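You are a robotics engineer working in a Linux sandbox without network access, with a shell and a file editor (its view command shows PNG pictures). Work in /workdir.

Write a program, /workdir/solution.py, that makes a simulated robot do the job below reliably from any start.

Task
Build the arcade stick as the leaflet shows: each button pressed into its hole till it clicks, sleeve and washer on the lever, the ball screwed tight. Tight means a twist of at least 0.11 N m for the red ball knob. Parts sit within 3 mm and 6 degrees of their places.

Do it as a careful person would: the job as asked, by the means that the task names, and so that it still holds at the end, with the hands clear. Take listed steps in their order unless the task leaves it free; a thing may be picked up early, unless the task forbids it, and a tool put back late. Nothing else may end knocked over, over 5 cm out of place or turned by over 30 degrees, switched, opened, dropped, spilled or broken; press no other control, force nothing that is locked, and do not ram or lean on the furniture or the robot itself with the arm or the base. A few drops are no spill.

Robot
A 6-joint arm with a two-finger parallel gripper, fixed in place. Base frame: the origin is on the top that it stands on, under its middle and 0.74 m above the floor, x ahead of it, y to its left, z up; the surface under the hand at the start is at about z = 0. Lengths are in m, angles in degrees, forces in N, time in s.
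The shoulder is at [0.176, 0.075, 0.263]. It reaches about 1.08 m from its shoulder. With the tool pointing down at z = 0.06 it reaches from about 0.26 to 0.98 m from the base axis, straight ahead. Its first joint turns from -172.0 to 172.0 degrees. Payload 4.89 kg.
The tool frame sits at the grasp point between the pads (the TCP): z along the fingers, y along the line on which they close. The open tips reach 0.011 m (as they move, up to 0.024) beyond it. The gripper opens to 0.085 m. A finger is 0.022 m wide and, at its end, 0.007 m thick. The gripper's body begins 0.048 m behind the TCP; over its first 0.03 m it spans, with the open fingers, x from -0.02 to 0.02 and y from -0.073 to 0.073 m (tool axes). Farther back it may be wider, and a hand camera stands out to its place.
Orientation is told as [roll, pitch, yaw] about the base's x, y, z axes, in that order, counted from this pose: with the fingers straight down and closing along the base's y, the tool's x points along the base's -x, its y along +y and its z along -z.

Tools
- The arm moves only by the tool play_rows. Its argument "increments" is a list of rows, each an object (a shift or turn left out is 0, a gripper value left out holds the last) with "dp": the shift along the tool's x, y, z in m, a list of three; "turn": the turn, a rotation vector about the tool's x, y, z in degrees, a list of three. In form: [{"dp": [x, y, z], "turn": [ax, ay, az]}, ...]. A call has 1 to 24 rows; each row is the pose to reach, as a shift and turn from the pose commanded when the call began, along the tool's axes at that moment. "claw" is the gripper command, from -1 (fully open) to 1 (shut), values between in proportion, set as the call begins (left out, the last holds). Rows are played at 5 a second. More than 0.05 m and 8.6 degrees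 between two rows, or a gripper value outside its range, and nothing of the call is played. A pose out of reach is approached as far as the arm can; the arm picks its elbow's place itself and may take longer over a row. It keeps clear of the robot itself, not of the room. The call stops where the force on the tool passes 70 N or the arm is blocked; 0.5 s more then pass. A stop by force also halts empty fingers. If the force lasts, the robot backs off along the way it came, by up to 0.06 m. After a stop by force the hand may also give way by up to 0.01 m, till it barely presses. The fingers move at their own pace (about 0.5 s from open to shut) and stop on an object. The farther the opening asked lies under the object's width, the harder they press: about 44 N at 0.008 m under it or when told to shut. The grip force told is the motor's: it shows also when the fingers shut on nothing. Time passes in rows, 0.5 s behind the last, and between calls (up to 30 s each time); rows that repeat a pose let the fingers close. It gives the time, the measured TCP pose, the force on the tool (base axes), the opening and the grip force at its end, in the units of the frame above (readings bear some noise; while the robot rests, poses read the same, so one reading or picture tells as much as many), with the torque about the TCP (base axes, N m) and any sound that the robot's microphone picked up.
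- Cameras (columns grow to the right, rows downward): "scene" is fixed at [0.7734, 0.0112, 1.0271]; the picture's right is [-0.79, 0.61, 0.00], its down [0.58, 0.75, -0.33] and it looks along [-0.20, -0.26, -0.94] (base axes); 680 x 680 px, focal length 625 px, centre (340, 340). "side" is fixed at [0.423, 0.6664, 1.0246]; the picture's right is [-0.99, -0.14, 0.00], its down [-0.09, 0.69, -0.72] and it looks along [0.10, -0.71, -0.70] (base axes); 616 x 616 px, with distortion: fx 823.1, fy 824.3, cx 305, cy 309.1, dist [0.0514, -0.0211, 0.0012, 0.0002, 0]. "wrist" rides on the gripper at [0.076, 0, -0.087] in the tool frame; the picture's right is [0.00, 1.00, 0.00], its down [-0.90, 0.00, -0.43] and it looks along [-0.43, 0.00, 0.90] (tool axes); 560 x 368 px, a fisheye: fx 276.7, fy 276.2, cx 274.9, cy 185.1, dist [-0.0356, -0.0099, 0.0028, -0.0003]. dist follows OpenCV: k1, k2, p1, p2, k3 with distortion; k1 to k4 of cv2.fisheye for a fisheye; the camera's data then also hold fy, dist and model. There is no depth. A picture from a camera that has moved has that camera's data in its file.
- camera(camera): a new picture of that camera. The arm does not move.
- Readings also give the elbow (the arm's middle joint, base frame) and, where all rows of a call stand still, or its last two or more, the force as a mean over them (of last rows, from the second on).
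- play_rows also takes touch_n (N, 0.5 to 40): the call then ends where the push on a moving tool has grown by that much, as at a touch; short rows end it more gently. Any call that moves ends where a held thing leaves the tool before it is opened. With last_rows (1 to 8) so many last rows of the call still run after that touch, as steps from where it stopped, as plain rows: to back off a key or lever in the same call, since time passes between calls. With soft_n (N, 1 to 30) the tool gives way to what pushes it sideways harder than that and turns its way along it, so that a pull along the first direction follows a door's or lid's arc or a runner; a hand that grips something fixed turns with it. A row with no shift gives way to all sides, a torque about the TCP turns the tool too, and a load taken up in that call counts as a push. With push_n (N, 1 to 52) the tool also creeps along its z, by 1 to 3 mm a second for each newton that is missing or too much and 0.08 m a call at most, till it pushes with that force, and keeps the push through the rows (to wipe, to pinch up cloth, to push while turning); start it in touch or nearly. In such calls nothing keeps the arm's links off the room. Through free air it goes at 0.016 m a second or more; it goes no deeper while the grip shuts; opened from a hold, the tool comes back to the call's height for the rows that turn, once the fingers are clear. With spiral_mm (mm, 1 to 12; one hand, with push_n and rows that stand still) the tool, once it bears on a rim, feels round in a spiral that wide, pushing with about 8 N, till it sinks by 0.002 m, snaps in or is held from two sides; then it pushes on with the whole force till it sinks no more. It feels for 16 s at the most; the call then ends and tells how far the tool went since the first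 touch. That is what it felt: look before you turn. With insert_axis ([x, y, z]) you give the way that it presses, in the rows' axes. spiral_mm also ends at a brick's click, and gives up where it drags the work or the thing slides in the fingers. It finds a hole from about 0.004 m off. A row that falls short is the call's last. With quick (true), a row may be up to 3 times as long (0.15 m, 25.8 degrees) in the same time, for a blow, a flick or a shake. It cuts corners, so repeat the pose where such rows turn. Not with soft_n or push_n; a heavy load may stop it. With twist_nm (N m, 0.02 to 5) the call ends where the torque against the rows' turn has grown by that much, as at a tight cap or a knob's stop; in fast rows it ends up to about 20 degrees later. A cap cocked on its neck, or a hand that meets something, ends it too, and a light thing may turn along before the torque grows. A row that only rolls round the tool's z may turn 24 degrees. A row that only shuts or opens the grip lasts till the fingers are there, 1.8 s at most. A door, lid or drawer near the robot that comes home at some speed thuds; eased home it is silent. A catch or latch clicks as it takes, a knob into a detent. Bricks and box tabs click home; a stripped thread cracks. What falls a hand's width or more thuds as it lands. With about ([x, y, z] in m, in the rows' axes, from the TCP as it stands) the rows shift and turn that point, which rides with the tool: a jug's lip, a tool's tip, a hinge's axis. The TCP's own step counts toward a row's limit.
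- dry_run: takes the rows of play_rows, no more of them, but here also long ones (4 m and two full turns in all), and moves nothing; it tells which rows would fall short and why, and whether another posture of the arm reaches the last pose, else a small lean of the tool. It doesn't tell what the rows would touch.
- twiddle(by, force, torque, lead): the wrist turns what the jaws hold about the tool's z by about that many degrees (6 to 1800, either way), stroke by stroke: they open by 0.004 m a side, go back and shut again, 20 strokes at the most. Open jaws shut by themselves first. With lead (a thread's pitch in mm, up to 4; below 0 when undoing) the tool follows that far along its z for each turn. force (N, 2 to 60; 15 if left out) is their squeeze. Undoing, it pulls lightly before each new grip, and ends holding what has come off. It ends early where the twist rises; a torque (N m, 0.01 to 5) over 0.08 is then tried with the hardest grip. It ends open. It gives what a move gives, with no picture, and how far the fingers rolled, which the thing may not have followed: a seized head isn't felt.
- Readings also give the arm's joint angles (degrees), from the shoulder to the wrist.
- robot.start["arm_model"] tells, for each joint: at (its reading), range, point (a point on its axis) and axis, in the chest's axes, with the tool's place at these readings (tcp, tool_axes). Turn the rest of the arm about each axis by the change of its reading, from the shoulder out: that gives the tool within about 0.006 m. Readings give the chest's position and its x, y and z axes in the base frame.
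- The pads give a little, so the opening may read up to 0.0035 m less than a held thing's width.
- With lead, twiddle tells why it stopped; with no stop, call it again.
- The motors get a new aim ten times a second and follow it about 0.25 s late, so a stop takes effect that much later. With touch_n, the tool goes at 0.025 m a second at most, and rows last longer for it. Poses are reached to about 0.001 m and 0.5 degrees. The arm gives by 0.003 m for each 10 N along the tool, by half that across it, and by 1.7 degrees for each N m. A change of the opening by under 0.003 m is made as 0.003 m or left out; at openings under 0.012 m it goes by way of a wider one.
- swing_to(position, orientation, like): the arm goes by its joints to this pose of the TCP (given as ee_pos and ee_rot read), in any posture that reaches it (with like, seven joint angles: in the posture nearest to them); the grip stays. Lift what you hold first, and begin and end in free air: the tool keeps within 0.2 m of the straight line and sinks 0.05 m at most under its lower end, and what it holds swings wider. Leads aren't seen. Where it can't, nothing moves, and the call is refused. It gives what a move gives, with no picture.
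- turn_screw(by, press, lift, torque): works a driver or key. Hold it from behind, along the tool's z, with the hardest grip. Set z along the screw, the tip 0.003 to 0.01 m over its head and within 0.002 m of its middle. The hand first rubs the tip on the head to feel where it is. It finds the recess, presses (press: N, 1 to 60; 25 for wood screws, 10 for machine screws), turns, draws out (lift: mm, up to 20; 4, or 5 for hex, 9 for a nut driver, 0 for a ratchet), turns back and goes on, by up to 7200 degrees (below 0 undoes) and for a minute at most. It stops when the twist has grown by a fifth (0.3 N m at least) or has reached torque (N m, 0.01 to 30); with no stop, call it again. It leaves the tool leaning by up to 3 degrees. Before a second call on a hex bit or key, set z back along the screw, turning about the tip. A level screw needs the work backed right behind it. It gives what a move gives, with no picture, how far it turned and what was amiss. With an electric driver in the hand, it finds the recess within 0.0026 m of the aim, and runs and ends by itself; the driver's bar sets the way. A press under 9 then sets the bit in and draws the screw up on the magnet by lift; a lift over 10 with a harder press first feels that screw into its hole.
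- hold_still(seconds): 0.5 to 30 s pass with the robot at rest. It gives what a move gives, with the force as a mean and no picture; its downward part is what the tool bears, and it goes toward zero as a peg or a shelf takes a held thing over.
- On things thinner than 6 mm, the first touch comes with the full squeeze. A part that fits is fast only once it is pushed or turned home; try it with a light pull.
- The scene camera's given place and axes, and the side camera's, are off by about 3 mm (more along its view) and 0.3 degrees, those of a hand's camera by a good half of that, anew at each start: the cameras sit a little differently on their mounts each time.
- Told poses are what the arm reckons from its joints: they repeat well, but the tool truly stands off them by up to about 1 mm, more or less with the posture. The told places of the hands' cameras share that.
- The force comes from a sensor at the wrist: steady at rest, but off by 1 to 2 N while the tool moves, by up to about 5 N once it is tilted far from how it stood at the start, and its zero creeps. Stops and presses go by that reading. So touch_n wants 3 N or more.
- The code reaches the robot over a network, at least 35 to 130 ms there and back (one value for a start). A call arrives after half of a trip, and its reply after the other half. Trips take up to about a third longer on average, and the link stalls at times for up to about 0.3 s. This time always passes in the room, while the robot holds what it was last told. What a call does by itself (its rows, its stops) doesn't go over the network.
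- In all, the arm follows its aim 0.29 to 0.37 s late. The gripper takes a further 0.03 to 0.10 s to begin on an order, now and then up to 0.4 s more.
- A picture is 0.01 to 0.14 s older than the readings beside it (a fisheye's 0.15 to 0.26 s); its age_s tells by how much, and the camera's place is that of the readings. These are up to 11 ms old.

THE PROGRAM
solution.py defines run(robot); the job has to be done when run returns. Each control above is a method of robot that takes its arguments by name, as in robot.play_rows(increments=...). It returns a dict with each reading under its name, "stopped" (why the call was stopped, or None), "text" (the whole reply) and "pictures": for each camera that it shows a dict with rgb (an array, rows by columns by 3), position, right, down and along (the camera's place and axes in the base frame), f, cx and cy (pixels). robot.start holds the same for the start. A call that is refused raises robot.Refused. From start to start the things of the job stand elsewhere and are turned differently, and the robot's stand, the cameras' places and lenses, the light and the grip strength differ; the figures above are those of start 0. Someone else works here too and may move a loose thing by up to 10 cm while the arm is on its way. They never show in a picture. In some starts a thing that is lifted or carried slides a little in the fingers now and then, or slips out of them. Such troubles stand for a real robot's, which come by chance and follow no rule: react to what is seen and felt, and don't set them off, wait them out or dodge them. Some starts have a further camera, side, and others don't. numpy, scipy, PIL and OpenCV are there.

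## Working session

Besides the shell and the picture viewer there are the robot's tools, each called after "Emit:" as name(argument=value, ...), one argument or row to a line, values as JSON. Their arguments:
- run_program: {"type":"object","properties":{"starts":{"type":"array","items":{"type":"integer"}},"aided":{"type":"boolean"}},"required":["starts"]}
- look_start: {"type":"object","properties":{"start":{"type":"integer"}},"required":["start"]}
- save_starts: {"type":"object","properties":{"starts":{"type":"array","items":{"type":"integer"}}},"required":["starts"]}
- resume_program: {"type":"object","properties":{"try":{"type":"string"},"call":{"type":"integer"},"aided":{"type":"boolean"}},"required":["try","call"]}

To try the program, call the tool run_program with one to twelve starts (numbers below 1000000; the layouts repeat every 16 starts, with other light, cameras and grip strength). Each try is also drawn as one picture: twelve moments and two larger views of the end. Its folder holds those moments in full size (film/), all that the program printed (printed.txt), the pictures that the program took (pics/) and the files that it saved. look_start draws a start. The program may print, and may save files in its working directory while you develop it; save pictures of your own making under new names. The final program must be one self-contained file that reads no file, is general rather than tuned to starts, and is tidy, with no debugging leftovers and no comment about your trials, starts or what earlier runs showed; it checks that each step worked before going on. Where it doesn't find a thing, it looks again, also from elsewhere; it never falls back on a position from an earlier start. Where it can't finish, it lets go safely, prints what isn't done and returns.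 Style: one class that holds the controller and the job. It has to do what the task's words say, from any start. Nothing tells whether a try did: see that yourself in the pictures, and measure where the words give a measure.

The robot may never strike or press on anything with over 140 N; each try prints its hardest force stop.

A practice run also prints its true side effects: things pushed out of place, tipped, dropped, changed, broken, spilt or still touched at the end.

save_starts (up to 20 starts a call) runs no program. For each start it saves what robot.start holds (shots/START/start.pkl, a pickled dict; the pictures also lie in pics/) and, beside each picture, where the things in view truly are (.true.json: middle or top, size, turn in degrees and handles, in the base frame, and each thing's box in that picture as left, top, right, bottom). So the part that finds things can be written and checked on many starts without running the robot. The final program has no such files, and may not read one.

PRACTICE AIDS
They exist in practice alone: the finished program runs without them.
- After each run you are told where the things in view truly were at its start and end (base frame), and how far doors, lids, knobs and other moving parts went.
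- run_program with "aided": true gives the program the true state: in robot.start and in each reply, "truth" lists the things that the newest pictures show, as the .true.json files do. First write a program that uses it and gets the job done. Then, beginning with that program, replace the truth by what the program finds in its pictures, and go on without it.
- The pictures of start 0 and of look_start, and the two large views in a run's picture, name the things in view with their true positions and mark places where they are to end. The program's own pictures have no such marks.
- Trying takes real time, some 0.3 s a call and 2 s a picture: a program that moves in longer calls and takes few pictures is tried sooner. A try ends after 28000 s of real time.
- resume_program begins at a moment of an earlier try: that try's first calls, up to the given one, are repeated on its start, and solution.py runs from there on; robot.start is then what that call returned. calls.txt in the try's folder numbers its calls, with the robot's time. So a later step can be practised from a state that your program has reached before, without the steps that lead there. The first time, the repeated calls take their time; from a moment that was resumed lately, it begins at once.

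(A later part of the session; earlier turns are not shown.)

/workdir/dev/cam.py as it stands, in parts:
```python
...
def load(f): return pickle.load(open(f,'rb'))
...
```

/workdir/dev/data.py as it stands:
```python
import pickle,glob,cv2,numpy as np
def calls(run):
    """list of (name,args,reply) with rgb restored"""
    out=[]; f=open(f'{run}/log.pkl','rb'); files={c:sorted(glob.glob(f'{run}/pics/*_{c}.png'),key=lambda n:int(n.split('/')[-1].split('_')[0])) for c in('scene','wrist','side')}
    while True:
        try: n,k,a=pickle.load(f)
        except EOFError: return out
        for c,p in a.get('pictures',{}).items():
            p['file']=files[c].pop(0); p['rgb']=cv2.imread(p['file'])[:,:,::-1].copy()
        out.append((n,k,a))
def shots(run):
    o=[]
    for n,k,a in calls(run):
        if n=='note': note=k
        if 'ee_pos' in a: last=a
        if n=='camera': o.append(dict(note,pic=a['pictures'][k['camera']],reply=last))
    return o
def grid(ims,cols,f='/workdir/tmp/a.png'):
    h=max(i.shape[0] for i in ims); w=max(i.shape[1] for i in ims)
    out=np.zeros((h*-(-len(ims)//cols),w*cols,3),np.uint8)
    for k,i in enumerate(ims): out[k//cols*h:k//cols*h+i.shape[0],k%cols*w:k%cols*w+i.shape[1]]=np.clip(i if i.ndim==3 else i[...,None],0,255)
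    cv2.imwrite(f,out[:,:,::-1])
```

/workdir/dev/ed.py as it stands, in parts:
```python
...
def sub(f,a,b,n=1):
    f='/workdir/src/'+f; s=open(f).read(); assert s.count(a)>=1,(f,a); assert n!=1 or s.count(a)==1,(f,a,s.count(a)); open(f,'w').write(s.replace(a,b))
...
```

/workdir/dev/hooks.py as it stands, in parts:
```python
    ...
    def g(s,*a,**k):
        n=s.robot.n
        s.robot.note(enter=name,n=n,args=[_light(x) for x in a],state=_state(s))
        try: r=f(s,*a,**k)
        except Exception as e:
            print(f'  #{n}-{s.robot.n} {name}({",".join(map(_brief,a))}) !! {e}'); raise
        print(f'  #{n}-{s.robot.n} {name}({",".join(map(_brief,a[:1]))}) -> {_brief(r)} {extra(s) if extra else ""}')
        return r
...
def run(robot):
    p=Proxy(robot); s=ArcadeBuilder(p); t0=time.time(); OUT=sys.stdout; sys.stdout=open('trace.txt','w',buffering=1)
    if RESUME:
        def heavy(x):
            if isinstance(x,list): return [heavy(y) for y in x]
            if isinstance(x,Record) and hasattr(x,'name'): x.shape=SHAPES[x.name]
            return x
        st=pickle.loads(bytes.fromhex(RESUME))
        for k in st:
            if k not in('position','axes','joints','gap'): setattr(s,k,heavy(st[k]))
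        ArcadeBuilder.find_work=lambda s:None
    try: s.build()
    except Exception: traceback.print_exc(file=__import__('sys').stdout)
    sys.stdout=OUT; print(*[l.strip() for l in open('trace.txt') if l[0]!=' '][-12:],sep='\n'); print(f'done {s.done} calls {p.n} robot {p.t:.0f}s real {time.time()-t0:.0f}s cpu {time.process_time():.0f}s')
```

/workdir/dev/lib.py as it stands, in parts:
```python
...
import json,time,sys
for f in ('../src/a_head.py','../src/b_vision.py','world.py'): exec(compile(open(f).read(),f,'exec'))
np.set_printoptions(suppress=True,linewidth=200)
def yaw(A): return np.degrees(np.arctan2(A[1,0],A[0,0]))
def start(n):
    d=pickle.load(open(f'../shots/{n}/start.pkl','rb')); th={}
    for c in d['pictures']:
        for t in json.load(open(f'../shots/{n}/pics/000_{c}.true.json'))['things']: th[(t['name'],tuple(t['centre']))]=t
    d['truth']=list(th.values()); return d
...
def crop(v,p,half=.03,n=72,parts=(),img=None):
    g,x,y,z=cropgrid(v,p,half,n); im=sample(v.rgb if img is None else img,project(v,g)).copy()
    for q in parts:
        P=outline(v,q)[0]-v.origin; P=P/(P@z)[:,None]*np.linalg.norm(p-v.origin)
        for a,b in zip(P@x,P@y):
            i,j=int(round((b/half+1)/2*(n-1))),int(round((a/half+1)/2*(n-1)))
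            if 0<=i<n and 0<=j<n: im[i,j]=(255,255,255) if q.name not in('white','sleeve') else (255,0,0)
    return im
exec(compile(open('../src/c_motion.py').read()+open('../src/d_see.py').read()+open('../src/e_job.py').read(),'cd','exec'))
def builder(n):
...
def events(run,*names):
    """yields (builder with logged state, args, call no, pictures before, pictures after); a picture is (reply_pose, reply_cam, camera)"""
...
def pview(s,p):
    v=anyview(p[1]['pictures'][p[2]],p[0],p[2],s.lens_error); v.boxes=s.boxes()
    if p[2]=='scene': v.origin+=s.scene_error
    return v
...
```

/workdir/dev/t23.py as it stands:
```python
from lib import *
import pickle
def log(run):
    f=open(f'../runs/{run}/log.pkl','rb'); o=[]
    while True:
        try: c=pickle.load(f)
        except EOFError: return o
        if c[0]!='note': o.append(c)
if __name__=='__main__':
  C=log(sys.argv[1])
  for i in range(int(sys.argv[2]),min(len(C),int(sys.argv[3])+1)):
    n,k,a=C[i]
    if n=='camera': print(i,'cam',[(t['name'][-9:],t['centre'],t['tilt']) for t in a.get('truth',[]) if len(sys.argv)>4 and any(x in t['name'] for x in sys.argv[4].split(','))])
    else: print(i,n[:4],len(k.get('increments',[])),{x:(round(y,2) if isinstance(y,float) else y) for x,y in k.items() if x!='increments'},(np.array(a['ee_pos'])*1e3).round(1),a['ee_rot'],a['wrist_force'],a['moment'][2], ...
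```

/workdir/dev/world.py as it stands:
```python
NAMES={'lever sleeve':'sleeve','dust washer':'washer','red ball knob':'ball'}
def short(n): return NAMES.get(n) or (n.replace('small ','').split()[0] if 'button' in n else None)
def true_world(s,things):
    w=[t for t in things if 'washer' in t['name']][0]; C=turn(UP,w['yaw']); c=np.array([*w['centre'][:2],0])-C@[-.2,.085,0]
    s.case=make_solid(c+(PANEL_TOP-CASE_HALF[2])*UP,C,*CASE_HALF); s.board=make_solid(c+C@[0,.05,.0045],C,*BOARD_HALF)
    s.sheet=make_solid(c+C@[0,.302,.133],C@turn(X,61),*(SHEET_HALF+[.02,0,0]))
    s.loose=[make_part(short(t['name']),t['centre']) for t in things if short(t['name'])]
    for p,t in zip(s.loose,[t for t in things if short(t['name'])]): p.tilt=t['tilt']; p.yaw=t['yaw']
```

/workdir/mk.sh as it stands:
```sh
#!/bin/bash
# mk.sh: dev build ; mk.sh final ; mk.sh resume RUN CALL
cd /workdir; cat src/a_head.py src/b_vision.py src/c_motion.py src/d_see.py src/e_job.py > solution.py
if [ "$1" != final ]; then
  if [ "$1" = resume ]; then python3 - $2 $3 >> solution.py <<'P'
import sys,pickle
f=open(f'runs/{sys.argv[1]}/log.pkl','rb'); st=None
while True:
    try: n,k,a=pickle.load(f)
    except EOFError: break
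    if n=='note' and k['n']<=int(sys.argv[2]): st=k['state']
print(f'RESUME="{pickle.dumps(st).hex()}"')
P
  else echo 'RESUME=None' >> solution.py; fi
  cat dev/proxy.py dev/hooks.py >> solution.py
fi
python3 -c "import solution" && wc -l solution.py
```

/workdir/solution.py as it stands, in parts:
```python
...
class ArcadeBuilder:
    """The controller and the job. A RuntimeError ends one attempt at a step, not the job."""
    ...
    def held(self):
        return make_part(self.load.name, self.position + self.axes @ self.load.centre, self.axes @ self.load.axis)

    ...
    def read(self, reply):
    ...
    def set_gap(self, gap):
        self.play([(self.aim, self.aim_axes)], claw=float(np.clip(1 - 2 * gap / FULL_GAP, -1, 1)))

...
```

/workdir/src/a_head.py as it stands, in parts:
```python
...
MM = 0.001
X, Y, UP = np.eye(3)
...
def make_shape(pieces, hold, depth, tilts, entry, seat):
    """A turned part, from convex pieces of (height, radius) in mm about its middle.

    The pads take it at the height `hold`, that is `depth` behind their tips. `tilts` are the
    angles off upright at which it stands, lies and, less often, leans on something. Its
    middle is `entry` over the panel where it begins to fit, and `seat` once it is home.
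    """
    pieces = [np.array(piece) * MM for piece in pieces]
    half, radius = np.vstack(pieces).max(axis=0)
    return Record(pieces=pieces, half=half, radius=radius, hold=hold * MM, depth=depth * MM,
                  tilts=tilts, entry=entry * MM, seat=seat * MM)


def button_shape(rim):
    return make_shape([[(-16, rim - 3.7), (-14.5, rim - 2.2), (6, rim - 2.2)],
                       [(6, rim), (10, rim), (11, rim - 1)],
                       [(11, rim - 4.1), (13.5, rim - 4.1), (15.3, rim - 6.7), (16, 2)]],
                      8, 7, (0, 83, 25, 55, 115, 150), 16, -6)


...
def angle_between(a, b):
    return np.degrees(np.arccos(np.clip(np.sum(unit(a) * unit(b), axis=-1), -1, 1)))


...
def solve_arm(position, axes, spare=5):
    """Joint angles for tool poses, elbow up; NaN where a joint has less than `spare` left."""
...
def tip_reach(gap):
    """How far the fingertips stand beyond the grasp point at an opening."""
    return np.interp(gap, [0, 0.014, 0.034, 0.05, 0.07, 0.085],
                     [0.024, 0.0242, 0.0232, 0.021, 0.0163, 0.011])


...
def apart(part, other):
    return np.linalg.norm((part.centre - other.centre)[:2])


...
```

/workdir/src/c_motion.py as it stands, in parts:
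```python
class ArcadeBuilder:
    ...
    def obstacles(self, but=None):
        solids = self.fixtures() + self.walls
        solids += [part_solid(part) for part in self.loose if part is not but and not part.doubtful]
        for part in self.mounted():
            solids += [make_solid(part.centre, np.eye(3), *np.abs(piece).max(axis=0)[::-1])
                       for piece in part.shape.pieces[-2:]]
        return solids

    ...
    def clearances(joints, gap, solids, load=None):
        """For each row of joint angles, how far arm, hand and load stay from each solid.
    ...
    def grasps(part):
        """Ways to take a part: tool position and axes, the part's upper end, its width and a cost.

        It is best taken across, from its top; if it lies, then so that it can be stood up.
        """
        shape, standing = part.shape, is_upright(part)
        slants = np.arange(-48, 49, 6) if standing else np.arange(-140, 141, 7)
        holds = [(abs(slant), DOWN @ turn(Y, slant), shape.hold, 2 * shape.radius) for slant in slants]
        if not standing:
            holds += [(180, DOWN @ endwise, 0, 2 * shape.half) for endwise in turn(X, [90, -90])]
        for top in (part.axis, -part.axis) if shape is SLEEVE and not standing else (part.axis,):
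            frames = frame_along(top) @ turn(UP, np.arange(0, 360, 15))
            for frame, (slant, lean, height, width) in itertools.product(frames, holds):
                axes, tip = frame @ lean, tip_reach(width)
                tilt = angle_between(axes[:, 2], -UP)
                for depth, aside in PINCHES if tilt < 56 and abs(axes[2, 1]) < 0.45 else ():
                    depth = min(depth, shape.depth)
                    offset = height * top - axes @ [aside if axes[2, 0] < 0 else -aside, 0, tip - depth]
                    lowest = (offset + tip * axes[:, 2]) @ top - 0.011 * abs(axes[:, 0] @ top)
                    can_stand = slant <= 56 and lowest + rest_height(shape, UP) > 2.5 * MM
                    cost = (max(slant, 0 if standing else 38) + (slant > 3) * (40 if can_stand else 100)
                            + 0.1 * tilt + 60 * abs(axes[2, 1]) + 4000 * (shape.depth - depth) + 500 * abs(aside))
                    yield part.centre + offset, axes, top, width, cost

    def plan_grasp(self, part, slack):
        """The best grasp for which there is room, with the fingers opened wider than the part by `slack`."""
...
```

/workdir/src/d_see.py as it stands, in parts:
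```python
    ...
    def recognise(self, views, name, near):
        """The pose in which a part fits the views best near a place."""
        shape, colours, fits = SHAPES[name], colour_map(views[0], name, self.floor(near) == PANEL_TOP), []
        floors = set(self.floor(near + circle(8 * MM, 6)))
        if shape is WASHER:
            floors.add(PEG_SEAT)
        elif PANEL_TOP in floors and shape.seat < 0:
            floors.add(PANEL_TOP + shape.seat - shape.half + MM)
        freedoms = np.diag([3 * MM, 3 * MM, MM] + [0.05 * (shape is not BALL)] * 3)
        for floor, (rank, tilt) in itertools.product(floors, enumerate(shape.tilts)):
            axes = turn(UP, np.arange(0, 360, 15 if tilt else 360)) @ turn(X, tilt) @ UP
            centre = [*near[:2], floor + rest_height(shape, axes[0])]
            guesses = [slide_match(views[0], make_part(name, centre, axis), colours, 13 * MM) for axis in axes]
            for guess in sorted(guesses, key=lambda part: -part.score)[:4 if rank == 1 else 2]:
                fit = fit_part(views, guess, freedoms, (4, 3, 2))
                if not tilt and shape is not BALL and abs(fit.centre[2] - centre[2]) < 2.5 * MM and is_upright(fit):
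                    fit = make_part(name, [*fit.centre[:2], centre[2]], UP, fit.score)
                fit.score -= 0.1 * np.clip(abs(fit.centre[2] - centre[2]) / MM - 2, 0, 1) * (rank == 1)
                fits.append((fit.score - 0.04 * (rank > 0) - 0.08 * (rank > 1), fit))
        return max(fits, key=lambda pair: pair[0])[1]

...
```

```bash
cd /workdir/dev && python3 - <<'E'
from ed import *
sub('a_head.py','8, 7, (0, 83, 25, 55, 115, 150), 16, -6)','8, 7, (0, 83, 180, 25, 55, 115, 150), 16, -6)')
sub('a_head.py','''    angles off upright at which it stands, lies and, less often, leans on something. Its
    middle is `entry` over the panel where it begins to fit, and `seat` once it is home.''','''    angles off upright at which it stands, lies and, less often, rests in other ways. Its
    middle is `entry` over the panel where it begins to fit, and `seat` once it is home.''')
sub('d_see.py','15 if tilt else 360','15 if tilt % 180 else 360')
sub('c_motion.py','np.arange(-140, 141, 7)','np.arange(-175, 183, 7)')
E
python3 - <<'E'
from lib import *
s,a,n,B,A=[e for e in events('014_start46','pick') if e[2]==372][0]
V=[pview(s,x) for x in B[-2:]]
p=s.recognise(V,'blue',a[0].centre); print(p.centre,angle_between(p.axis,UP),p.score)
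s.loose=[q for q in s.loose if apart(q,p)>.02]; g=s.plan_grasp(p,.011)
L=(p.centre+p.shape.hold*p.axis-g.position)@g.axes; L[2]-=tip_reach(g.width); print(angle_between(g.axes[:,2],-UP),angle_between(g.top,-g.axes[:,2]),L)
E
./tr.sh 014_start35 150 | grep -v "in place" | sed -n '/held thing left/,/mount(green) -> /p'; ./tr.sh 014_start39 150 | grep -v "in place" | sed -n '/held thing left/,/mount(sleeve) -> /p'
```

```text
[ 0.7863918  -0.01187628  0.01547595] 178.93585829155933 0.8541957807914343
55.038722782800264 125.99999998449523 [-0.0085 -0.     -0.003 ]
 #417-418 set_down() !! stopped in row 2: the held thing left the tool; the commanded pose is now the measured one
 #420-424 survey(..) -> None [<red [ 273.2 -399.8 25. ] t0 s0.89>,<red [354.2 -71.2 16. ] t0 s0.94>,<blue [ 833.3 -444.8 25. ] t0 s0.87>,<green [ 369.
 #424-428 sight_in_place(green) -> [None,None] 
 #428-433 inspect(<green [ 369.1 -103.7 16. ] t0 s0.88>) -> <green [ 367.5 -103. 15.7] t83 s0.73> 
 #433-437 pick(<green [ 367.5 -103. 15.7] t83 s0.73>) !! the fingers met something
 #439-443 sight_in_place(green) -> [None,None] 
 #443-448 inspect(<green [ 367.5 -103. 15.7] t83 s0.73>) -> <green [ 367.5 -103.2 16.2] t83 s0.74> 
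 #448-455 pick(<green [ 367.5 -103.2 16.2] t83 s0.74>) -> True load [ 1. -0.2 21.9] 77 gap 0.0333
 #455-462 set_down() -> None 
 #462-467 inspect(<green [489.9 -49.8 16.2] t83 s2.00>) -> <green [490.3 -49.5 16.4] t82 s0.72> 
 #467-475 pick(<green [490.3 -49.5 16.4] t82 s0.72>) -> True load [ 3. 0.2 22.7] -42 gap 0.0333
 #475-487 set_down() -> None 
 #487-492 inspect(<green [699.5 -49.9 17.1] t0 s2.00>) -> <green [699.7 -49.6 16. ] t0 s0.84> 
 #492-501 pick(<green [699.7 -49.6 16. ] t0 s0.84>) -> True load [ 0. 0.4 24.6] -0 gap 0.0336
 #501-510 insert([ 0.027 -0.017 0. ]) -> True ('<green [ 523. -237.9 74.9] t0 s0.00>', array([-0.8, 0.4, -1.1]))
 #512-520 press_button(green) -> None 
 #439-520 mount(green) -> None ==== t=890
 #344-345 set_down() !! stopped in row 16: the held thing left the tool; the commanded pose is now the measured one
 #347-351 survey(..) -> None [<white [117.8 -8.9 16. ] t0 s0.22>,<red [ 178.4 -330.9 16. ] t0 s0.92>,<blue [ 822.1 -106.9 25. ] t0 s0.90>,<white [ 796
 #351-355 sight_in_place(blue) -> [None,None] 
 #355-360 inspect(<blue [ 822.1 -106.9 25. ] t0 s0.90>) -> <blue [ 822. -104.5 25. ] t0 s0.91> 
 #360-367 pick(<blue [ 822. -104.5 25. ] t0 s0.91>) -> True load [-0.3 0.3 24. ] -0 gap 0.0335
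 #367-372 insert([ 0.107 -0.023 0. ]) -> True ('<blue [ 494.3 -182.6 75. ] t0 s0.00>', array([-0.9, -0.2, 0.1]))
 #374-384 press_button(blue) -> None 
 #351-384 mount(blue) -> None ==== t=644
 #384-388 inspect(<white [ 796.5 -419.6 16. ] t0 s0.69>) -> <sleeve [ 795.1 -422.8 7.3] t90 s0.75> 
 #388-394 pick(<sleeve [ 795.1 -422.8 7.3] t90 s0.75>) !! the fingers met something
 #396-400 sight_in_place(sleeve) -> [None,None] 
 #400-405 inspect(<sleeve [ 795.1 -422.8 7.3] t90 s0.75>) -> <sleeve [ 795. -423.1 7.4] t93 s0.75> 
 #405-414 pick(<sleeve [ 795. -423.1 7.4] t93 s0.75>) -> True load [-1.1 0.1 24.9] -63 gap 0.0144
 #414-421 set_down() -> None 
 #421-426 inspect(<sleeve [796.4 -12.2 8. ] t90 s2.00>) -> <sleeve [796.7 -11.8 6.7] t88 s0.71> 
 #426-433 pick(<sleeve [796.7 -11.8 6.7] t88 s0.71>) -> True load [ 2.5 0. 27.6] 42 gap 0.0144
 #433-441 set_down() -> None 
 #441-446 inspect(<sleeve [781.7 2.4 12.1] t0 s2.00>) -> <sleeve [782.6 1.8 11.5] t0 s0.72> 
 #446-453 pick(<sleeve [782.6 1.8 11.5] t0 s0.72>) -> True load [-0.2 0.1 22.3] 0 gap 0.014
 #453-455 insert([-0.088 -0.005 0. ]) -> False ('<sleeve [ 688.8 -201. 137. ] t0 s0.00>', array([-0.52, -0.75, -0.48]))
 #455-462 set_down() -> None 
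 #462-467 inspect(<sleeve [691.9 1.9 9.3] t0 s2.00>) -> <sleeve [691.8 2.7 11.5] t0 s0.75> 
 #467-474 pick(<sleeve [691.8 2.7 11.5] t0 s0.75>) -> True load [ 0. 0. 22.3] 0 gap 0.014
 #474-483 insert([-0.088 -0.005 0. ]) -> True ('<sleeve [ 688.8 -200.4 77.1] t0 s0.00>', array([-0.2, -0.8, -0.1]))
 #485-489 sight_in_place(sleeve) -> [<sleeve [ 688.7 -200.7 78.4] t0 s0.46>,0.0029] 
 #396-489 mount(sleeve) -> None ==== t=847
```

```bash
cd /workdir/dev; grep -B3 "held thing left" ../runs/014_start{35,39,46}/trace.txt ../runs/012_*/trace.txt ../runs/011_*/trace.txt -h | grep "pick\|!!" | grep -v mount | cut -c1-150; python3 t23.py 014_start35 434 438; python3 t23.py 014_start39 389 395; ls ../runs/014_start35; head -c 600 ../runs/014_start35/printed.txt
```

```text
  #409-417 pick(<green [490.9 -50.3  15.6] t83 s0.76>) -> True load [ 3.7 -0.  20.2] -56 gap 0.0333
  #417-418 set_down() !! stopped in row 2: the held thing left the tool; the commanded pose is now the measured one
  #337-344 pick(<blue [ 855.7 -442.3   15.8] t82 s0.84>) -> True load [-0.3 -0.  20. ] -91 gap 0.0335
  #344-345 set_down() !! stopped in row 16: the held thing left the tool; the commanded pose is now the measured one
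  #349-356 pick(<blue [ 943.1 -245.3   15.8] t84 s0.68>) -> True load [-9.2 -0.  17.3] 84 gap 0.0333
  #356-357 set_down() !! stopped in row 12: the held thing left the tool; the commanded pose is now the measured one
  #489-496 pick(<sleeve [ 619.5 -365.8   20.5] t0 s0.78>) -> None load [ 0.7  0.1 21.9] -2 gap 0.014
  #496-497 insert([-0.088 -0.005  0.   ]) !! stopped in row 6: the held thing left the tool; the commanded pose is now the measured one
434 play 16 {'claw': np.float64(-0.05)} [ 373.9 -105.7   72.4] [-7.3, 0.2, -111.5] [-0.9, 0.3, -0.3] 0.02 0.0448  
435 cam []
436 play 2 {} [ 372.9 -105.9   58.4] [-7.3, 0.2, -111.6] [-0.8, -0.2, -0.4] 0.02 0.0448  
437 play 6 {'touch_n': 6} [ 371.5 -104.8   45.3] [-7.5, 0.3, -111.5] [-0.5, 0.4, 1.3] 0.0 0.0448  stopped in row 6: the force on the tool changed by as much as was aske
438 hold 0 {'seconds': 0.5} [ 371.5 -104.8   45.3] [-7.4, 0.3, -111.6] [-0.8, 0.2, 0.4] -0.01 0.0448  
389 play 20 {'claw': np.float64(0.41)} [ 621.1 -154.4  303.3] [-5.5, -1.7, -63.3] [-1.0, -0.2, -0.7] 0.02 0.025  
390 play 20 {'claw': np.float64(0.41)} [ 770.1 -332.5  135.3] [-19.5, 25.1, 54.6] [-2.3, -0.6, -0.1] 0.2 0.025  
391 play 8 {'claw': np.float64(0.41)} [ 793.8 -382.9   56.4] [-1.8, 41.3, 89.8] [-2.5, -0.1, 0.0] 0.27 0.025  
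392 cam []
393 play 2 {} [ 793.5 -392.1   45.6] [-1.8, 41.3, 89.8] [-2.9, 0.3, 0.1] 0.29 0.025  
394 play 6 {'touch_n': 6} [ 793.8 -403.2   34.5] [-1.8, 41.4, 89.8] [-3.4, -2.1, 0.2] 0.38 0.025  stopped in row 6: the force on the tool changed by as much as was aske
395 hold 0 {'seconds': 0.5} [ 793.8 -403.    34.6] [-1.7, 41.4, 89.8] [-3.2, -2.0, 0.3] 0.35 0.025  
calls.txt
film
film.png
log.pkl
pics
printed.txt
solution.py
trace.txt
Step 5 (yellow): it has moved.
Step 8 (green): stopped in row 2: the held thing left the tool; the commanded pose is now the measured one.
Step 8 (green): the fingers met something.
The arcade stick is built.
done 13 calls 734 robot 1272s real 1308s cpu 168sgrep: ../runs/011_*/trace.txt: No such file or directory
```

```bash
cd /workdir/dev && python3 - <<'E'
from lib import *
ims=[]
for run,k in (('014_start35',433),('014_start39',388)):
    s,a,n,B,A=[e for e in events(run,'pick') if e[2]==k][0]
    p=min(s.loose,key=lambda q:apart(a[0],q)); s.failed_grasps=[]
    ims+=[crop(pview(s,x),p.centre,.06,300,[]) for x in B[-1:]+A[:1]]
    g=s.plan_grasp(p,.011); S=s.obstacles(but=p)
    for back in (0,2,4,6,8,12):
        c=s.clearances(solve_arm(g.position-back*MM*g.axes[:,2],g.axes)[None],g.gap,S)[0]; print(run,back,[(i,round(x*1e3,1)) for i,x in enumerate(c) if x<.006])
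    print(g.position, s.board.centre,yaw(s.board.axes),s.sheet.centre,yaw(s.sheet.axes))
grid(ims,4)
E
```

```text
014_start35 0 [(19, np.float64(2.1))]
014_start35 2 [(19, np.float64(2.1))]
014_start35 4 [(19, np.float64(2.1))]
014_start35 6 [(19, np.float64(2.1))]
014_start35 8 [(19, np.float64(2.2))]
014_start35 12 [(19, np.float64(2.3))]
[ 0.36983269 -0.1041881   0.03663892] [ 0.54864406 -0.30415206  0.0045    ] 179.86819009359226 [ 0.56993013 -0.56202638  0.132     ] 178.61819009359226
014_start39 0 [(0, np.float64(3.4)), (5, np.float64(1.5))]
014_start39 2 [(0, np.float64(4.9)), (5, np.float64(1.2))]
014_start39 4 [(5, np.float64(2.0))]
014_start39 6 [(5, np.float64(1.5))]
014_start39 8 [(5, np.float64(1.2))]
014_start39 12 [(5, np.float64(3.4))]
[ 0.79446565 -0.40668556  0.02882524] [ 0.60296487 -0.25325673  0.0045    ] -179.64834366875485 [ 0.61029408 -0.51175632  0.132     ] -178.39834366875485
```

View /workdir/tmp/a.png

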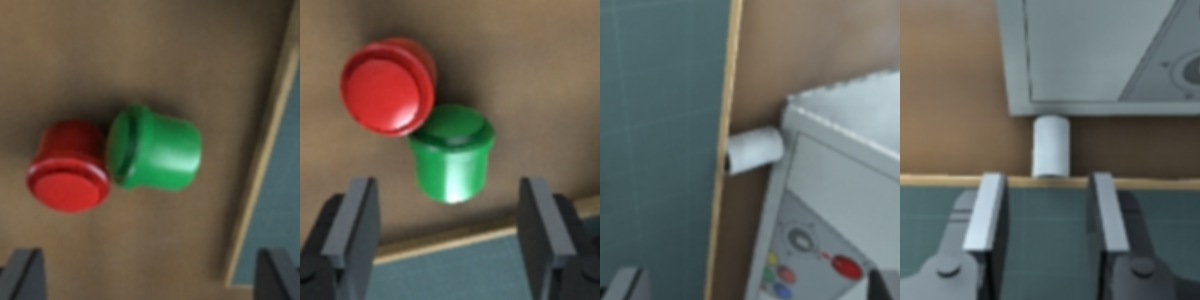

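```bash
cd /workdir && cat > dev/scen_slip.py <<'E'

# ---- scenario: each part is let fall once somewhere on its way
_travel=ArcadeBuilder.travel; _play=ArcadeBuilder.play; _S=dict(done=set(),cut=False,rng=None)
def travel(s,position,axes,gap=None):
    if _S['rng'] is None: _S['rng']=np.random.default_rng(int(s.robot.start['pictures']['scene']['position'][0]*1e6)%99991)
    _S['cut']=bool(s.load) and s.done not in _S['done'] and np.linalg.norm(position-s.position)>.06
    return _travel(s,position,axes,gap)
def play(s,poses,**k):
    if not _S['cut']: return _play(s,poses,**k)
    _S['cut']=False; _S['done'].add(s.done)
    _play(s,poses[:_S['rng'].integers(1,len(poses))]); g=s.gap
    print('  DROP',s.load.name,((s.held().centre-s.case.centre*[1,1,0])@s.case.axes*1e3).round())
    s.set_gap(g+.012); s.set_gap(g-.006)
    raise RuntimeError('(test)')
ArcadeBuilder.travel=travel; ArcadeBuilder.play=play
E
python3 - <<'E'
s=open('dev/hooks.py').read()
s=s.replace("if l[0]!=' '][-12:]","if l[0]!=' ' and '(test)' not in l][-6:]")
open('dev/hooks.py','w').write(s)
E
./mk.sh; cat dev/scen_slip.py >> solution.py
```

```text
1515 solution.py
```

Emit:
run_program(
  starts=[48,49,52,53,57,58,59,62],
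  aided=true,
)

```text
start 48: the program ran to its end; ended at 1649 s after 923 calls; force stops 0; side effects: none; picture: runs/015_start48/film.png
truly, at the start (base frame, m): lever sleeve middle [0.596, -0.5, 0.021], turned 177.0 degrees; dust washer middle [0.644, -0.488, 0.018], turned 135.0 degrees; red arcade button middle [0.598, 0.048, 0.016], turned 161.0 degrees; blue arcade button middle [0.733, -0.56, 0.025], turned 149.0 degrees; yellow arcade button middle [0.706, -0.423, 0.025], turned -86.0 degrees; green arcade button middle [0.364, -0.102, 0.025], turned -45.0 degrees; yellow arcade button middle [0.405, -0.317, 0.025], turned 125.0 degrees; green arcade button middle [0.795, -0.403, 0.025], turned 23.0 degrees; red arcade button middle [0.499, -0.429, 0.025], turned -12.0 degrees; blue arcade button middle [0.349, 0.009, 0.016], turned -133.0 degrees; small white arcade button middle [0.315, -0.326, 0.025], turned -142.0 degrees; small orange arcade button middle [0.632, -0.626, 0.025], turned -110.0 degrees; red ball knob middle [0.244, -0.218, 0.025], turned 24.0 degrees
truly, at the end (base frame, m): lever sleeve middle [0.629, -0.345, 0.076], turned -154.0 degrees; dust washer middle [0.628, -0.347, 0.085], turned 137.0 degrees; red arcade button middle [0.528, -0.227, 0.058], turned -9.0 degrees; blue arcade button middle [0.504, -0.195, 0.058], turned -145.0 degrees; yellow arcade button middle [0.594, -0.274, 0.058], turned -99.0 degrees; green arcade button middle [0.471, -0.22, 0.058], turned 93.0 degrees; yellow arcade button middle [0.495, -0.253, 0.058], turned 168.0 degrees; green arcade button middle [0.556, -0.256, 0.058], turned -19.0 degrees; red arcade button middle [0.562, -0.3, 0.058], turned -35.0 degrees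; blue arcade button middle [0.523, -0.281, 0.058], turned 66.0 degrees; small white arcade button middle [0.478, -0.301, 0.058], turned -126.0 degrees; small orange arcade button middle [0.45, -0.273, 0.058], turned 118.0 degrees; red ball knob middle [0.245, -0.219, 0.025], turned 24.0 degrees; arcade stick case middle [0.563, -0.287, 0.053], turned 135.0 degrees; arcade stick leaflet middle [0.329, -0.519, 0.133], turned 135.0 degrees; arcade work board middle [0.527, -0.322, 0.011], turned 135.0 degrees
Step 12 (washer): the fingers did not get it.
Step 12 (washer): it has slipped out of the fingers.
Step 12 (washer): it is nowhere in sight.
Step 12 (washer): it is nowhere in sight.
Step 12 (washer): it is nowhere in sight.
Not done: washer, ball.
done 11 calls 923 robot 1649s real 1724s cpu 281s

start 49: the program ran to its end; ended at 1945 s after 1089 calls; force stops 0; side effects: none; picture: runs/015_start49/film.png
truly, at the start (base frame, m): lever sleeve middle [0.746, -0.276, 0.021], turned 5.0 degrees; dust washer middle [0.8, -0.24, 0.018], turned -180.0 degrees; red arcade button middle [0.399, 0.006, 0.016], turned 158.0 degrees; blue arcade button middle [0.858, -0.216, 0.025], turned -25.0 degrees; yellow arcade button middle [0.711, 0.094, 0.016], turned -25.0 degrees; green arcade button middle [0.336, -0.317, 0.025], turned 174.0 degrees; yellow arcade button middle [0.492, -0.296, 0.025], turned -177.0 degrees; green arcade button middle [0.861, -0.152, 0.025], turned -177.0 degrees; red arcade button middle [0.8, -0.165, 0.025], turned 0.0 degrees; blue arcade button middle [0.406, 0.083, 0.016], turned -116.0 degrees; small white arcade button middle [0.443, -0.323, 0.025], turned -83.0 degrees; small orange arcade button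 middle [0.915, -0.294, 0.025], turned 154.0 degrees; red ball knob middle [0.322, -0.194, 0.025], turned -134.0 degrees; arcade stick leaflet middle [0.61, -0.484, 0.133], turned -180.0 degrees
truly, at the end (base frame, m): lever sleeve middle [0.689, -0.15, 0.076], turned -60.0 degrees; dust washer middle [0.689, -0.151, 0.065], turned -179.0 degrees; red arcade button middle [0.534, -0.139, 0.058], turned 79.0 degrees; blue arcade button middle [0.569, -0.18, 0.058], turned -80.0 degrees; yellow arcade button middle [0.614, -0.125, 0.058], turned -133.0 degrees; green arcade button middle [0.574, -0.139, 0.058], turned -73.0 degrees; yellow arcade button middle [0.529, -0.18, 0.058], turned 93.0 degrees; green arcade button middle [0.489, -0.174, 0.058], turned 82.0 degrees; red arcade button middle [0.609, -0.166, 0.058], turned -20.0 degrees; blue arcade button middle [0.494, -0.133, 0.058], turned 134.0 degrees; small white arcade button middle [0.551, -0.226, 0.058], turned -75.0 degrees; small orange arcade button middle [0.511, -0.226, 0.058], turned 80.0 degrees; red ball knob middle [0.689, -0.151, 0.104], turned -54.0 degrees; arcade stick case middle [0.601, -0.156, 0.053], turned 180.0 degrees; arcade work board middle [0.601, -0.205, 0.011], turned -180.0 degrees; arcade stick leaflet middle [0.61, -0.484, 0.133], turned -180.0 degrees
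Step 9 (red): it has moved.
The arcade stick is built.
done 13 calls 1089 robot 1945s real 2098s cpu 347s

start 52: the program ran to its end; ended at 1105 s after 622 calls; force stops 0; side effects: none; picture: runs/015_start52/film.png
truly, at the start (base frame, m): lever sleeve middle [0.111, -0.741, 0.021], turned -180.0 degrees; dust washer middle [0.209, -0.799, 0.018], turned 90.0 degrees; red arcade button middle [0.425, -0.409, 0.016], turned 138.0 degrees; blue arcade button middle [0.206, -0.851, 0.025], turned 72.0 degrees; yellow arcade button middle [0.351, -0.95, 0.016], turned 40.0 degrees; green arcade button middle [0.118, -0.297, 0.025], turned 80.0 degrees; yellow arcade button middle [0.284, -0.399, 0.025], turned -90.0 degrees; green arcade button middle [0.49, -0.882, 0.016], turned 84.0 degrees; red arcade button middle [0.284, -0.799, 0.025], turned -90.0 degrees; blue arcade button middle [0.354, -0.247, 0.016], turned -47.0 degrees; small white arcade button middle [0.097, -0.401, 0.025], turned 152.0 degrees; small orange arcade button middle [0.144, -0.869, 0.025], turned 5.0 degrees; red ball knob middle [0.271, -0.323, 0.025], turned -62.0 degrees
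truly, at the end (base frame, m): lever sleeve middle [0.111, -0.742, 0.021], turned -180.0 degrees; dust washer middle [0.209, -0.8, 0.018], turned 90.0 degrees; red arcade button middle [0.284, -0.608, 0.058], turned 121.0 degrees; blue arcade button middle [0.27, -0.568, 0.058], turned 101.0 degrees; yellow arcade button middle [0.325, -0.613, 0.058], turned -109.0 degrees; green arcade button middle [0.276, -0.488, 0.058], turned -102.0 degrees; yellow arcade button middle [0.27, -0.528, 0.058], turned -86.0 degrees; green arcade button middle [0.5, -0.581, 0.016], turned -13.0 degrees; red arcade button middle [0.284, -0.8, 0.025], turned -90.0 degrees; blue arcade button middle [0.354, -0.247, 0.016], turned -47.0 degrees; small white arcade button middle [0.224, -0.55, 0.058], turned 164.0 degrees; small orange arcade button middle [0.224, -0.51, 0.058], turned 12.0 degrees; red ball knob middle [0.271, -0.324, 0.025], turned -62.0 degrees; arcade stick case middle [0.294, -0.6, 0.053], turned 90.0 degrees; arcade work board middle [0.244, -0.6, 0.011], turned 90.0 degrees
Step 8 (green): there is no room for the hand.
Step 8 (green): there is no room for the hand.
Step 8 (green): there is no room for the hand.
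Step 8 (green): there is no room for the hand.
Step 8 (green): there is no room for the hand.
Not done: green, red, blue, sleeve, washer, ball.
done 7 calls 622 robot 1104s real 1164s cpu 207s

start 53: the program ran to its end; ended at 237 s after 111 calls; force stops 0; side effects: none; picture: runs/015_start53/film.png
truly, at the start (base frame, m): lever sleeve middle [0.59, -0.367, 0.021], turned -95.0 degrees; dust washer middle [0.8, -0.29, 0.018], turned -180.0 degrees; red arcade button middle [0.318, -0.185, 0.025], turned 172.0 degrees; blue arcade button middle [0.849, -0.227, 0.025], turned 172.0 degrees; yellow arcade button middle [0.728, -0.013, 0.016], turned -62.0 degrees; green arcade button middle [0.374, -0.392, 0.025], turned -50.0 degrees; yellow arcade button middle [0.523, -0.34, 0.025], turned 79.0 degrees; green arcade button middle [0.901, -0.153, 0.025], turned -135.0 degrees; red arcade button middle [0.714, -0.404, 0.025], turned 158.0 degrees; blue arcade button middle [0.344, -0.035, 0.016], turned -62.0 degrees; small white arcade button middle [0.449, -0.353, 0.025], turned 130.0 degrees; small orange arcade button middle [0.89, -0.327, 0.025], turned 160.0 degrees; red ball knob middle [0.284, -0.255, 0.025], turned 133.0 degrees; arcade stick case middle [0.6, -0.205, 0.053], turned 180.0 degrees
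truly, at the end (base frame, m): lever sleeve middle [0.59, -0.367, 0.021], turned -95.0 degrees; dust washer middle [0.8, -0.29, 0.018], turned -180.0 degrees; red arcade button middle [0.318, -0.185, 0.025], turned 172.0 degrees; blue arcade button middle [0.849, -0.227, 0.025], turned 172.0 degrees; yellow arcade button middle [0.728, -0.013, 0.016], turned -62.0 degrees; green arcade button middle [0.374, -0.392, 0.025], turned -50.0 degrees; yellow arcade button middle [0.523, -0.34, 0.025], turned 79.0 degrees; green arcade button middle [0.901, -0.153, 0.025], turned -135.0 degrees; red arcade button middle [0.714, -0.404, 0.025], turned 158.0 degrees; blue arcade button middle [0.344, -0.035, 0.016], turned -62.0 degrees; small white arcade button middle [0.504, -0.316, 0.025], turned 121.0 degrees; small orange arcade button middle [0.89, -0.327, 0.025], turned 160.0 degrees; red ball knob middle [0.284, -0.255, 0.025], turned 133.0 degrees; arcade stick leaflet middle [0.59, -0.538, 0.133], turned 180.0 degrees; arcade stick case middle [0.6, -0.205, 0.053], turned -180.0 degrees; arcade work board middle [0.6, -0.255, 0.011], turned -180.0 degrees
Step 1 (white): it cannot be grasped there.
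Step 1 (white): it cannot be grasped there.
Step 1 (white): it cannot be grasped there.
Step 1 (white): it cannot be grasped there.
Step 1 (white): it cannot be grasped there.
Not done: white, orange, red, blue, yellow, green, yellow, green, red, blue, sleeve, washer, ball.
done 0 calls 111 robot 237s real 219s cpu 49s

start 57: the program ran to its end; ended at 1220 s after 657 calls; force stops 0; side effects: button yellow on the floor; picture: runs/015_start57/film.png
truly, at the start (base frame, m): lever sleeve middle [0.441, -0.259, 0.021], turned 150.0 degrees; dust washer middle [0.34, -0.25, 0.018], turned -90.0 degrees; red arcade button middle [0.103, -0.671, 0.016], turned 116.0 degrees; blue arcade button middle [0.427, -0.177, 0.025], turned -105.0 degrees; yellow arcade button middle [0.002, -0.232, 0.016], turned 31.0 degrees; green arcade button middle [0.423, -0.689, 0.025], turned 147.0 degrees; yellow arcade button middle [0.386, -0.57, 0.025], turned 1.0 degrees; green arcade button middle [0.246, -0.132, 0.025], turned -9.0 degrees; red arcade button middle [0.405, -0.331, 0.025], turned -120.0 degrees; blue arcade button middle [0.183, -0.808, 0.016], turned 62.0 degrees; small white arcade button middle [0.446, -0.49, 0.025], turned 34.0 degrees; small orange arcade button middle [0.287, -0.196, 0.025], turned -26.0 degrees; red ball knob middle [0.331, -0.877, 0.016], turned -1.0 degrees
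truly, at the end (base frame, m): lever sleeve middle [0.441, -0.259, 0.021], turned 150.0 degrees; dust washer middle [0.34, -0.25, 0.018], turned -90.0 degrees; red arcade button middle [0.103, -0.671, 0.016], turned 116.0 degrees; blue arcade button middle [0.279, -0.482, 0.058], turned -150.0 degrees; yellow arcade button middle [-0.918, -0.999, -0.724], turned -98.0 degrees; green arcade button middle [0.273, -0.562, 0.058], turned 125.0 degrees; yellow arcade button middle [0.279, -0.522, 0.058], turned -37.0 degrees; green arcade button middle [0.246, -0.132, 0.025], turned -9.0 degrees; red arcade button middle [0.265, -0.442, 0.058], turned -137.0 degrees; blue arcade button middle [0.183, -0.808, 0.016], turned 62.0 degrees; small white arcade button middle [0.325, -0.5, 0.058], turned 5.0 degrees; small orange arcade button middle [0.325, -0.54, 0.058], turned 10.0 degrees; red ball knob middle [0.331, -0.877, 0.016], turned -1.0 degrees; arcade stick case middle [0.255, -0.45, 0.053], turned -90.0 degrees; arcade work board middle [0.305, -0.45, 0.011], turned -90.0 degrees; arcade stick leaflet middle [0.585, -0.464, 0.133], turned -89.0 degrees
Step 7 (yellow): it is nowhere in sight.
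Step 7 (yellow): it is nowhere in sight.
Step 7 (yellow): it is nowhere in sight.
Step 7 (yellow): it is nowhere in sight.
Step 7 (yellow): it is nowhere in sight.
Not done: yellow, green, red, blue, sleeve, washer, ball.
done 6 calls 657 robot 1220s real 1268s cpu 244s

start 58: the program ran to its end; ended at 1295 s after 762 calls; force stops 0; side effects: none; picture: runs/015_start58/film.png
truly, at the start (base frame, m): lever sleeve middle [0.706, -0.364, 0.021], turned -125.0 degrees; dust washer middle [0.8, -0.29, 0.018], turned -180.0 degrees; red arcade button middle [0.237, -0.168, 0.016], turned -4.0 degrees; blue arcade button middle [0.844, -0.347, 0.025], turned -100.0 degrees; yellow arcade button middle [0.812, 0.026, 0.016], turned -81.0 degrees; green arcade button middle [0.37, -0.337, 0.025], turned -177.0 degrees; yellow arcade button middle [0.497, -0.337, 0.025], turned 63.0 degrees; green arcade button middle [0.909, -0.138, 0.025], turned 174.0 degrees; red arcade button middle [0.8, -0.215, 0.025], turned 0.0 degrees; blue arcade button middle [0.334, -0.183, 0.025], turned -86.0 degrees; small white arcade button middle [0.637, -0.404, 0.025], turned 51.0 degrees; small orange arcade button middle [0.915, -0.377, 0.025], turned -15.0 degrees; red ball knob middle [0.375, -0.258, 0.025], turned -80.0 degrees; arcade stick case middle [0.6, -0.205, 0.053], turned 180.0 degrees
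truly, at the end (base frame, m): lever sleeve middle [0.706, -0.364, 0.021], turned -125.0 degrees; dust washer middle [0.8, -0.29, 0.018], turned -180.0 degrees; red arcade button middle [0.608, -0.215, 0.058], turned 21.0 degrees; blue arcade button middle [0.49, -0.179, 0.073], turned -29.0 degrees; yellow arcade button middle [0.613, -0.174, 0.058], turned -98.0 degrees; green arcade button middle [0.488, -0.223, 0.058], turned -11.0 degrees; yellow arcade button middle [0.528, -0.229, 0.058], turned -28.0 degrees; green arcade button middle [0.573, -0.188, 0.058], turned -145.0 degrees; red arcade button middle [0.533, -0.188, 0.058], turned 7.0 degrees; blue arcade button middle [0.568, -0.229, 0.058], turned -20.0 degrees; small white arcade button middle [0.55, -0.275, 0.058], turned 175.0 degrees; small orange arcade button middle [0.51, -0.275, 0.058], turned -83.0 degrees; red ball knob middle [0.374, -0.258, 0.025], turned -80.0 degrees; arcade stick case middle [0.6, -0.205, 0.053], turned -180.0 degrees; arcade work board middle [0.6, -0.255, 0.011], turned -180.0 degrees; arcade stick leaflet middle [0.667, -0.536, 0.133], turned 180.0 degrees
Step 10 (blue): the case is not in sight.
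Step 10 (blue): the case is not in sight.
Step 10 (blue): the fingers did not get it.
Step 10 (blue): the case is not in sight.
Step 10 (blue): the case is not in sight.
Not done: blue, sleeve, washer, ball.
done 9 calls 762 robot 1294s real 1379s cpu 241s

start 59: the program ran to its end; ended at 1531 s after 765 calls; force stops 0; side effects: button green on the floor; picture: runs/015_start59/film.png
truly, at the start (base frame, m): lever sleeve middle [0.458, -0.541, 0.021], turned 51.0 degrees; dust washer middle [0.573, -0.558, 0.018], turned 135.0 degrees; red arcade button middle [0.471, -0.103, 0.016], turned -19.0 degrees; blue arcade button middle [0.635, -0.575, 0.025], turned 107.0 degrees; yellow arcade button middle [0.748, -0.419, 0.016], turned 136.0 degrees; green arcade button middle [0.272, -0.144, 0.025], turned -100.0 degrees; yellow arcade button middle [0.279, -0.296, 0.025], turned -116.0 degrees; green arcade button middle [0.802, -0.48, 0.016], turned 12.0 degrees; red arcade button middle [0.626, -0.505, 0.025], turned -45.0 degrees; blue arcade button middle [0.408, -0.041, 0.016], turned -40.0 degrees; small white arcade button middle [0.303, -0.355, 0.025], turned -20.0 degrees; small orange arcade button middle [0.607, -0.663, 0.025], turned -105.0 degrees; red ball knob middle [0.189, -0.279, 0.025], turned -138.0 degrees; arcade stick case middle [0.492, -0.357, 0.053], turned 135.0 degrees; arcade work board middle [0.456, -0.392, 0.011], turned 135.0 degrees
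truly, at the end (base frame, m): lever sleeve middle [0.459, -0.542, 0.021], turned 51.0 degrees; dust washer middle [0.573, -0.559, 0.018], turned 135.0 degrees; red arcade button middle [0.49, -0.37, 0.058], turned -27.0 degrees; blue arcade button middle [0.628, -0.56, 0.025], turned 61.0 degrees; yellow arcade button middle [0.523, -0.345, 0.058], turned -66.0 degrees; green arcade button middle [0.4, -0.291, 0.058], turned -163.0 degrees; yellow arcade button middle [0.424, -0.323, 0.058], turned 128.0 degrees; green arcade button middle [0.657, 0.133, -0.724], turned -140.0 degrees; red arcade button middle [0.725, -0.512, 0.025], turned -46.0 degrees; blue arcade button middle [0.452, -0.352, 0.058], turned -174.0 degrees; small white arcade button middle [0.407, -0.372, 0.058], turned 4.0 degrees; small orange arcade button middle [0.379, -0.343, 0.058], turned 87.0 degrees; red ball knob middle [0.189, -0.28, 0.025], turned -138.0 degrees; arcade stick leaflet middle [0.26, -0.586, 0.133], turned 135.0 degrees; arcade stick case middle [0.492, -0.357, 0.053], turned 135.0 degrees; arcade work board middle [0.456, -0.393, 0.011], turned 135.0 degrees
Step 8 (green): it is nowhere in sight.
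One look is left out: there is no place to look from.
One look is left out: there is no place to look from.
Step 8 (green): it is nowhere in sight.
Step 8 (green): it is nowhere in sight.
Not done: green, red, blue, sleeve, washer, ball.
done 7 calls 765 robot 1531s real 1892s cpu 632s

start 62: the program ran to its end; ended at 2146 s after 1251 calls; force stops 0; side effects: none; picture: runs/015_start62/film.png
truly, at the start (base frame, m): lever sleeve middle [0.545, -0.357, 0.021], turned -59.0 degrees; dust washer middle [0.8, -0.29, 0.018], turned 180.0 degrees; red arcade button middle [0.256, -0.138, 0.016], turned -124.0 degrees; blue arcade button middle [0.943, -0.244, 0.016], turned 82.0 degrees; yellow arcade button middle [0.806, -0.119, 0.025], turned 79.0 degrees; green arcade button middle [0.364, -0.375, 0.025], turned 70.0 degrees; yellow arcade button middle [0.44, -0.381, 0.025], turned 54.0 degrees; green arcade button middle [0.767, -0.066, 0.016], turned 81.0 degrees; red arcade button middle [0.781, -0.351, 0.025], turned -114.0 degrees; blue arcade button middle [0.401, -0.135, 0.025], turned -129.0 degrees; small white arcade button middle [0.615, -0.35, 0.025], turned 162.0 degrees; small orange arcade button middle [0.903, -0.373, 0.025], turned 111.0 degrees; red ball knob middle [0.282, -0.338, 0.025], turned -73.0 degrees; arcade stick case middle [0.6, -0.205, 0.053], turned 180.0 degrees; arcade work board middle [0.6, -0.255, 0.011], turned 180.0 degrees; arcade stick leaflet middle [0.609, -0.538, 0.133], turned -179.0 degrees
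truly, at the end (base frame, m): lever sleeve middle [0.545, -0.357, 0.021], turned -59.0 degrees; dust washer middle [0.8, -0.29, 0.018], turned -180.0 degrees; red arcade button middle [0.256, -0.138, 0.016], turned -124.0 degrees; blue arcade button middle [0.943, -0.244, 0.016], turned 82.0 degrees; yellow arcade button middle [0.528, -0.229, 0.058], turned 69.0 degrees; green arcade button middle [0.364, -0.375, 0.025], turned 71.0 degrees; yellow arcade button middle [0.44, -0.381, 0.025], turned 54.0 degrees; green arcade button middle [0.493, 0.0, 0.016], turned -103.0 degrees; red arcade button middle [0.608, -0.215, 0.058], turned -172.0 degrees; blue arcade button middle [0.568, -0.229, 0.058], turned -131.0 degrees; small white arcade button middle [0.55, -0.275, 0.058], turned -133.0 degrees; small orange arcade button middle [0.51, -0.275, 0.058], turned 93.0 degrees; red ball knob middle [0.282, -0.338, 0.025], turned -73.0 degrees; arcade stick case middle [0.6, -0.205, 0.053], turned -180.0 degrees; arcade work board middle [0.6, -0.255, 0.011], turned -180.0 degrees
Step 6 (green): it does not go in.
Step 6 (green): it does not go in.
Step 6 (green): it does not go in.
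Step 6 (green): it does not go in.
Step 6 (green): it does not go in.
Not done: green, yellow, green, red, blue, sleeve, washer, ball.
done 5 calls 1251 robot 2146s real 2044s cpu 289s
```

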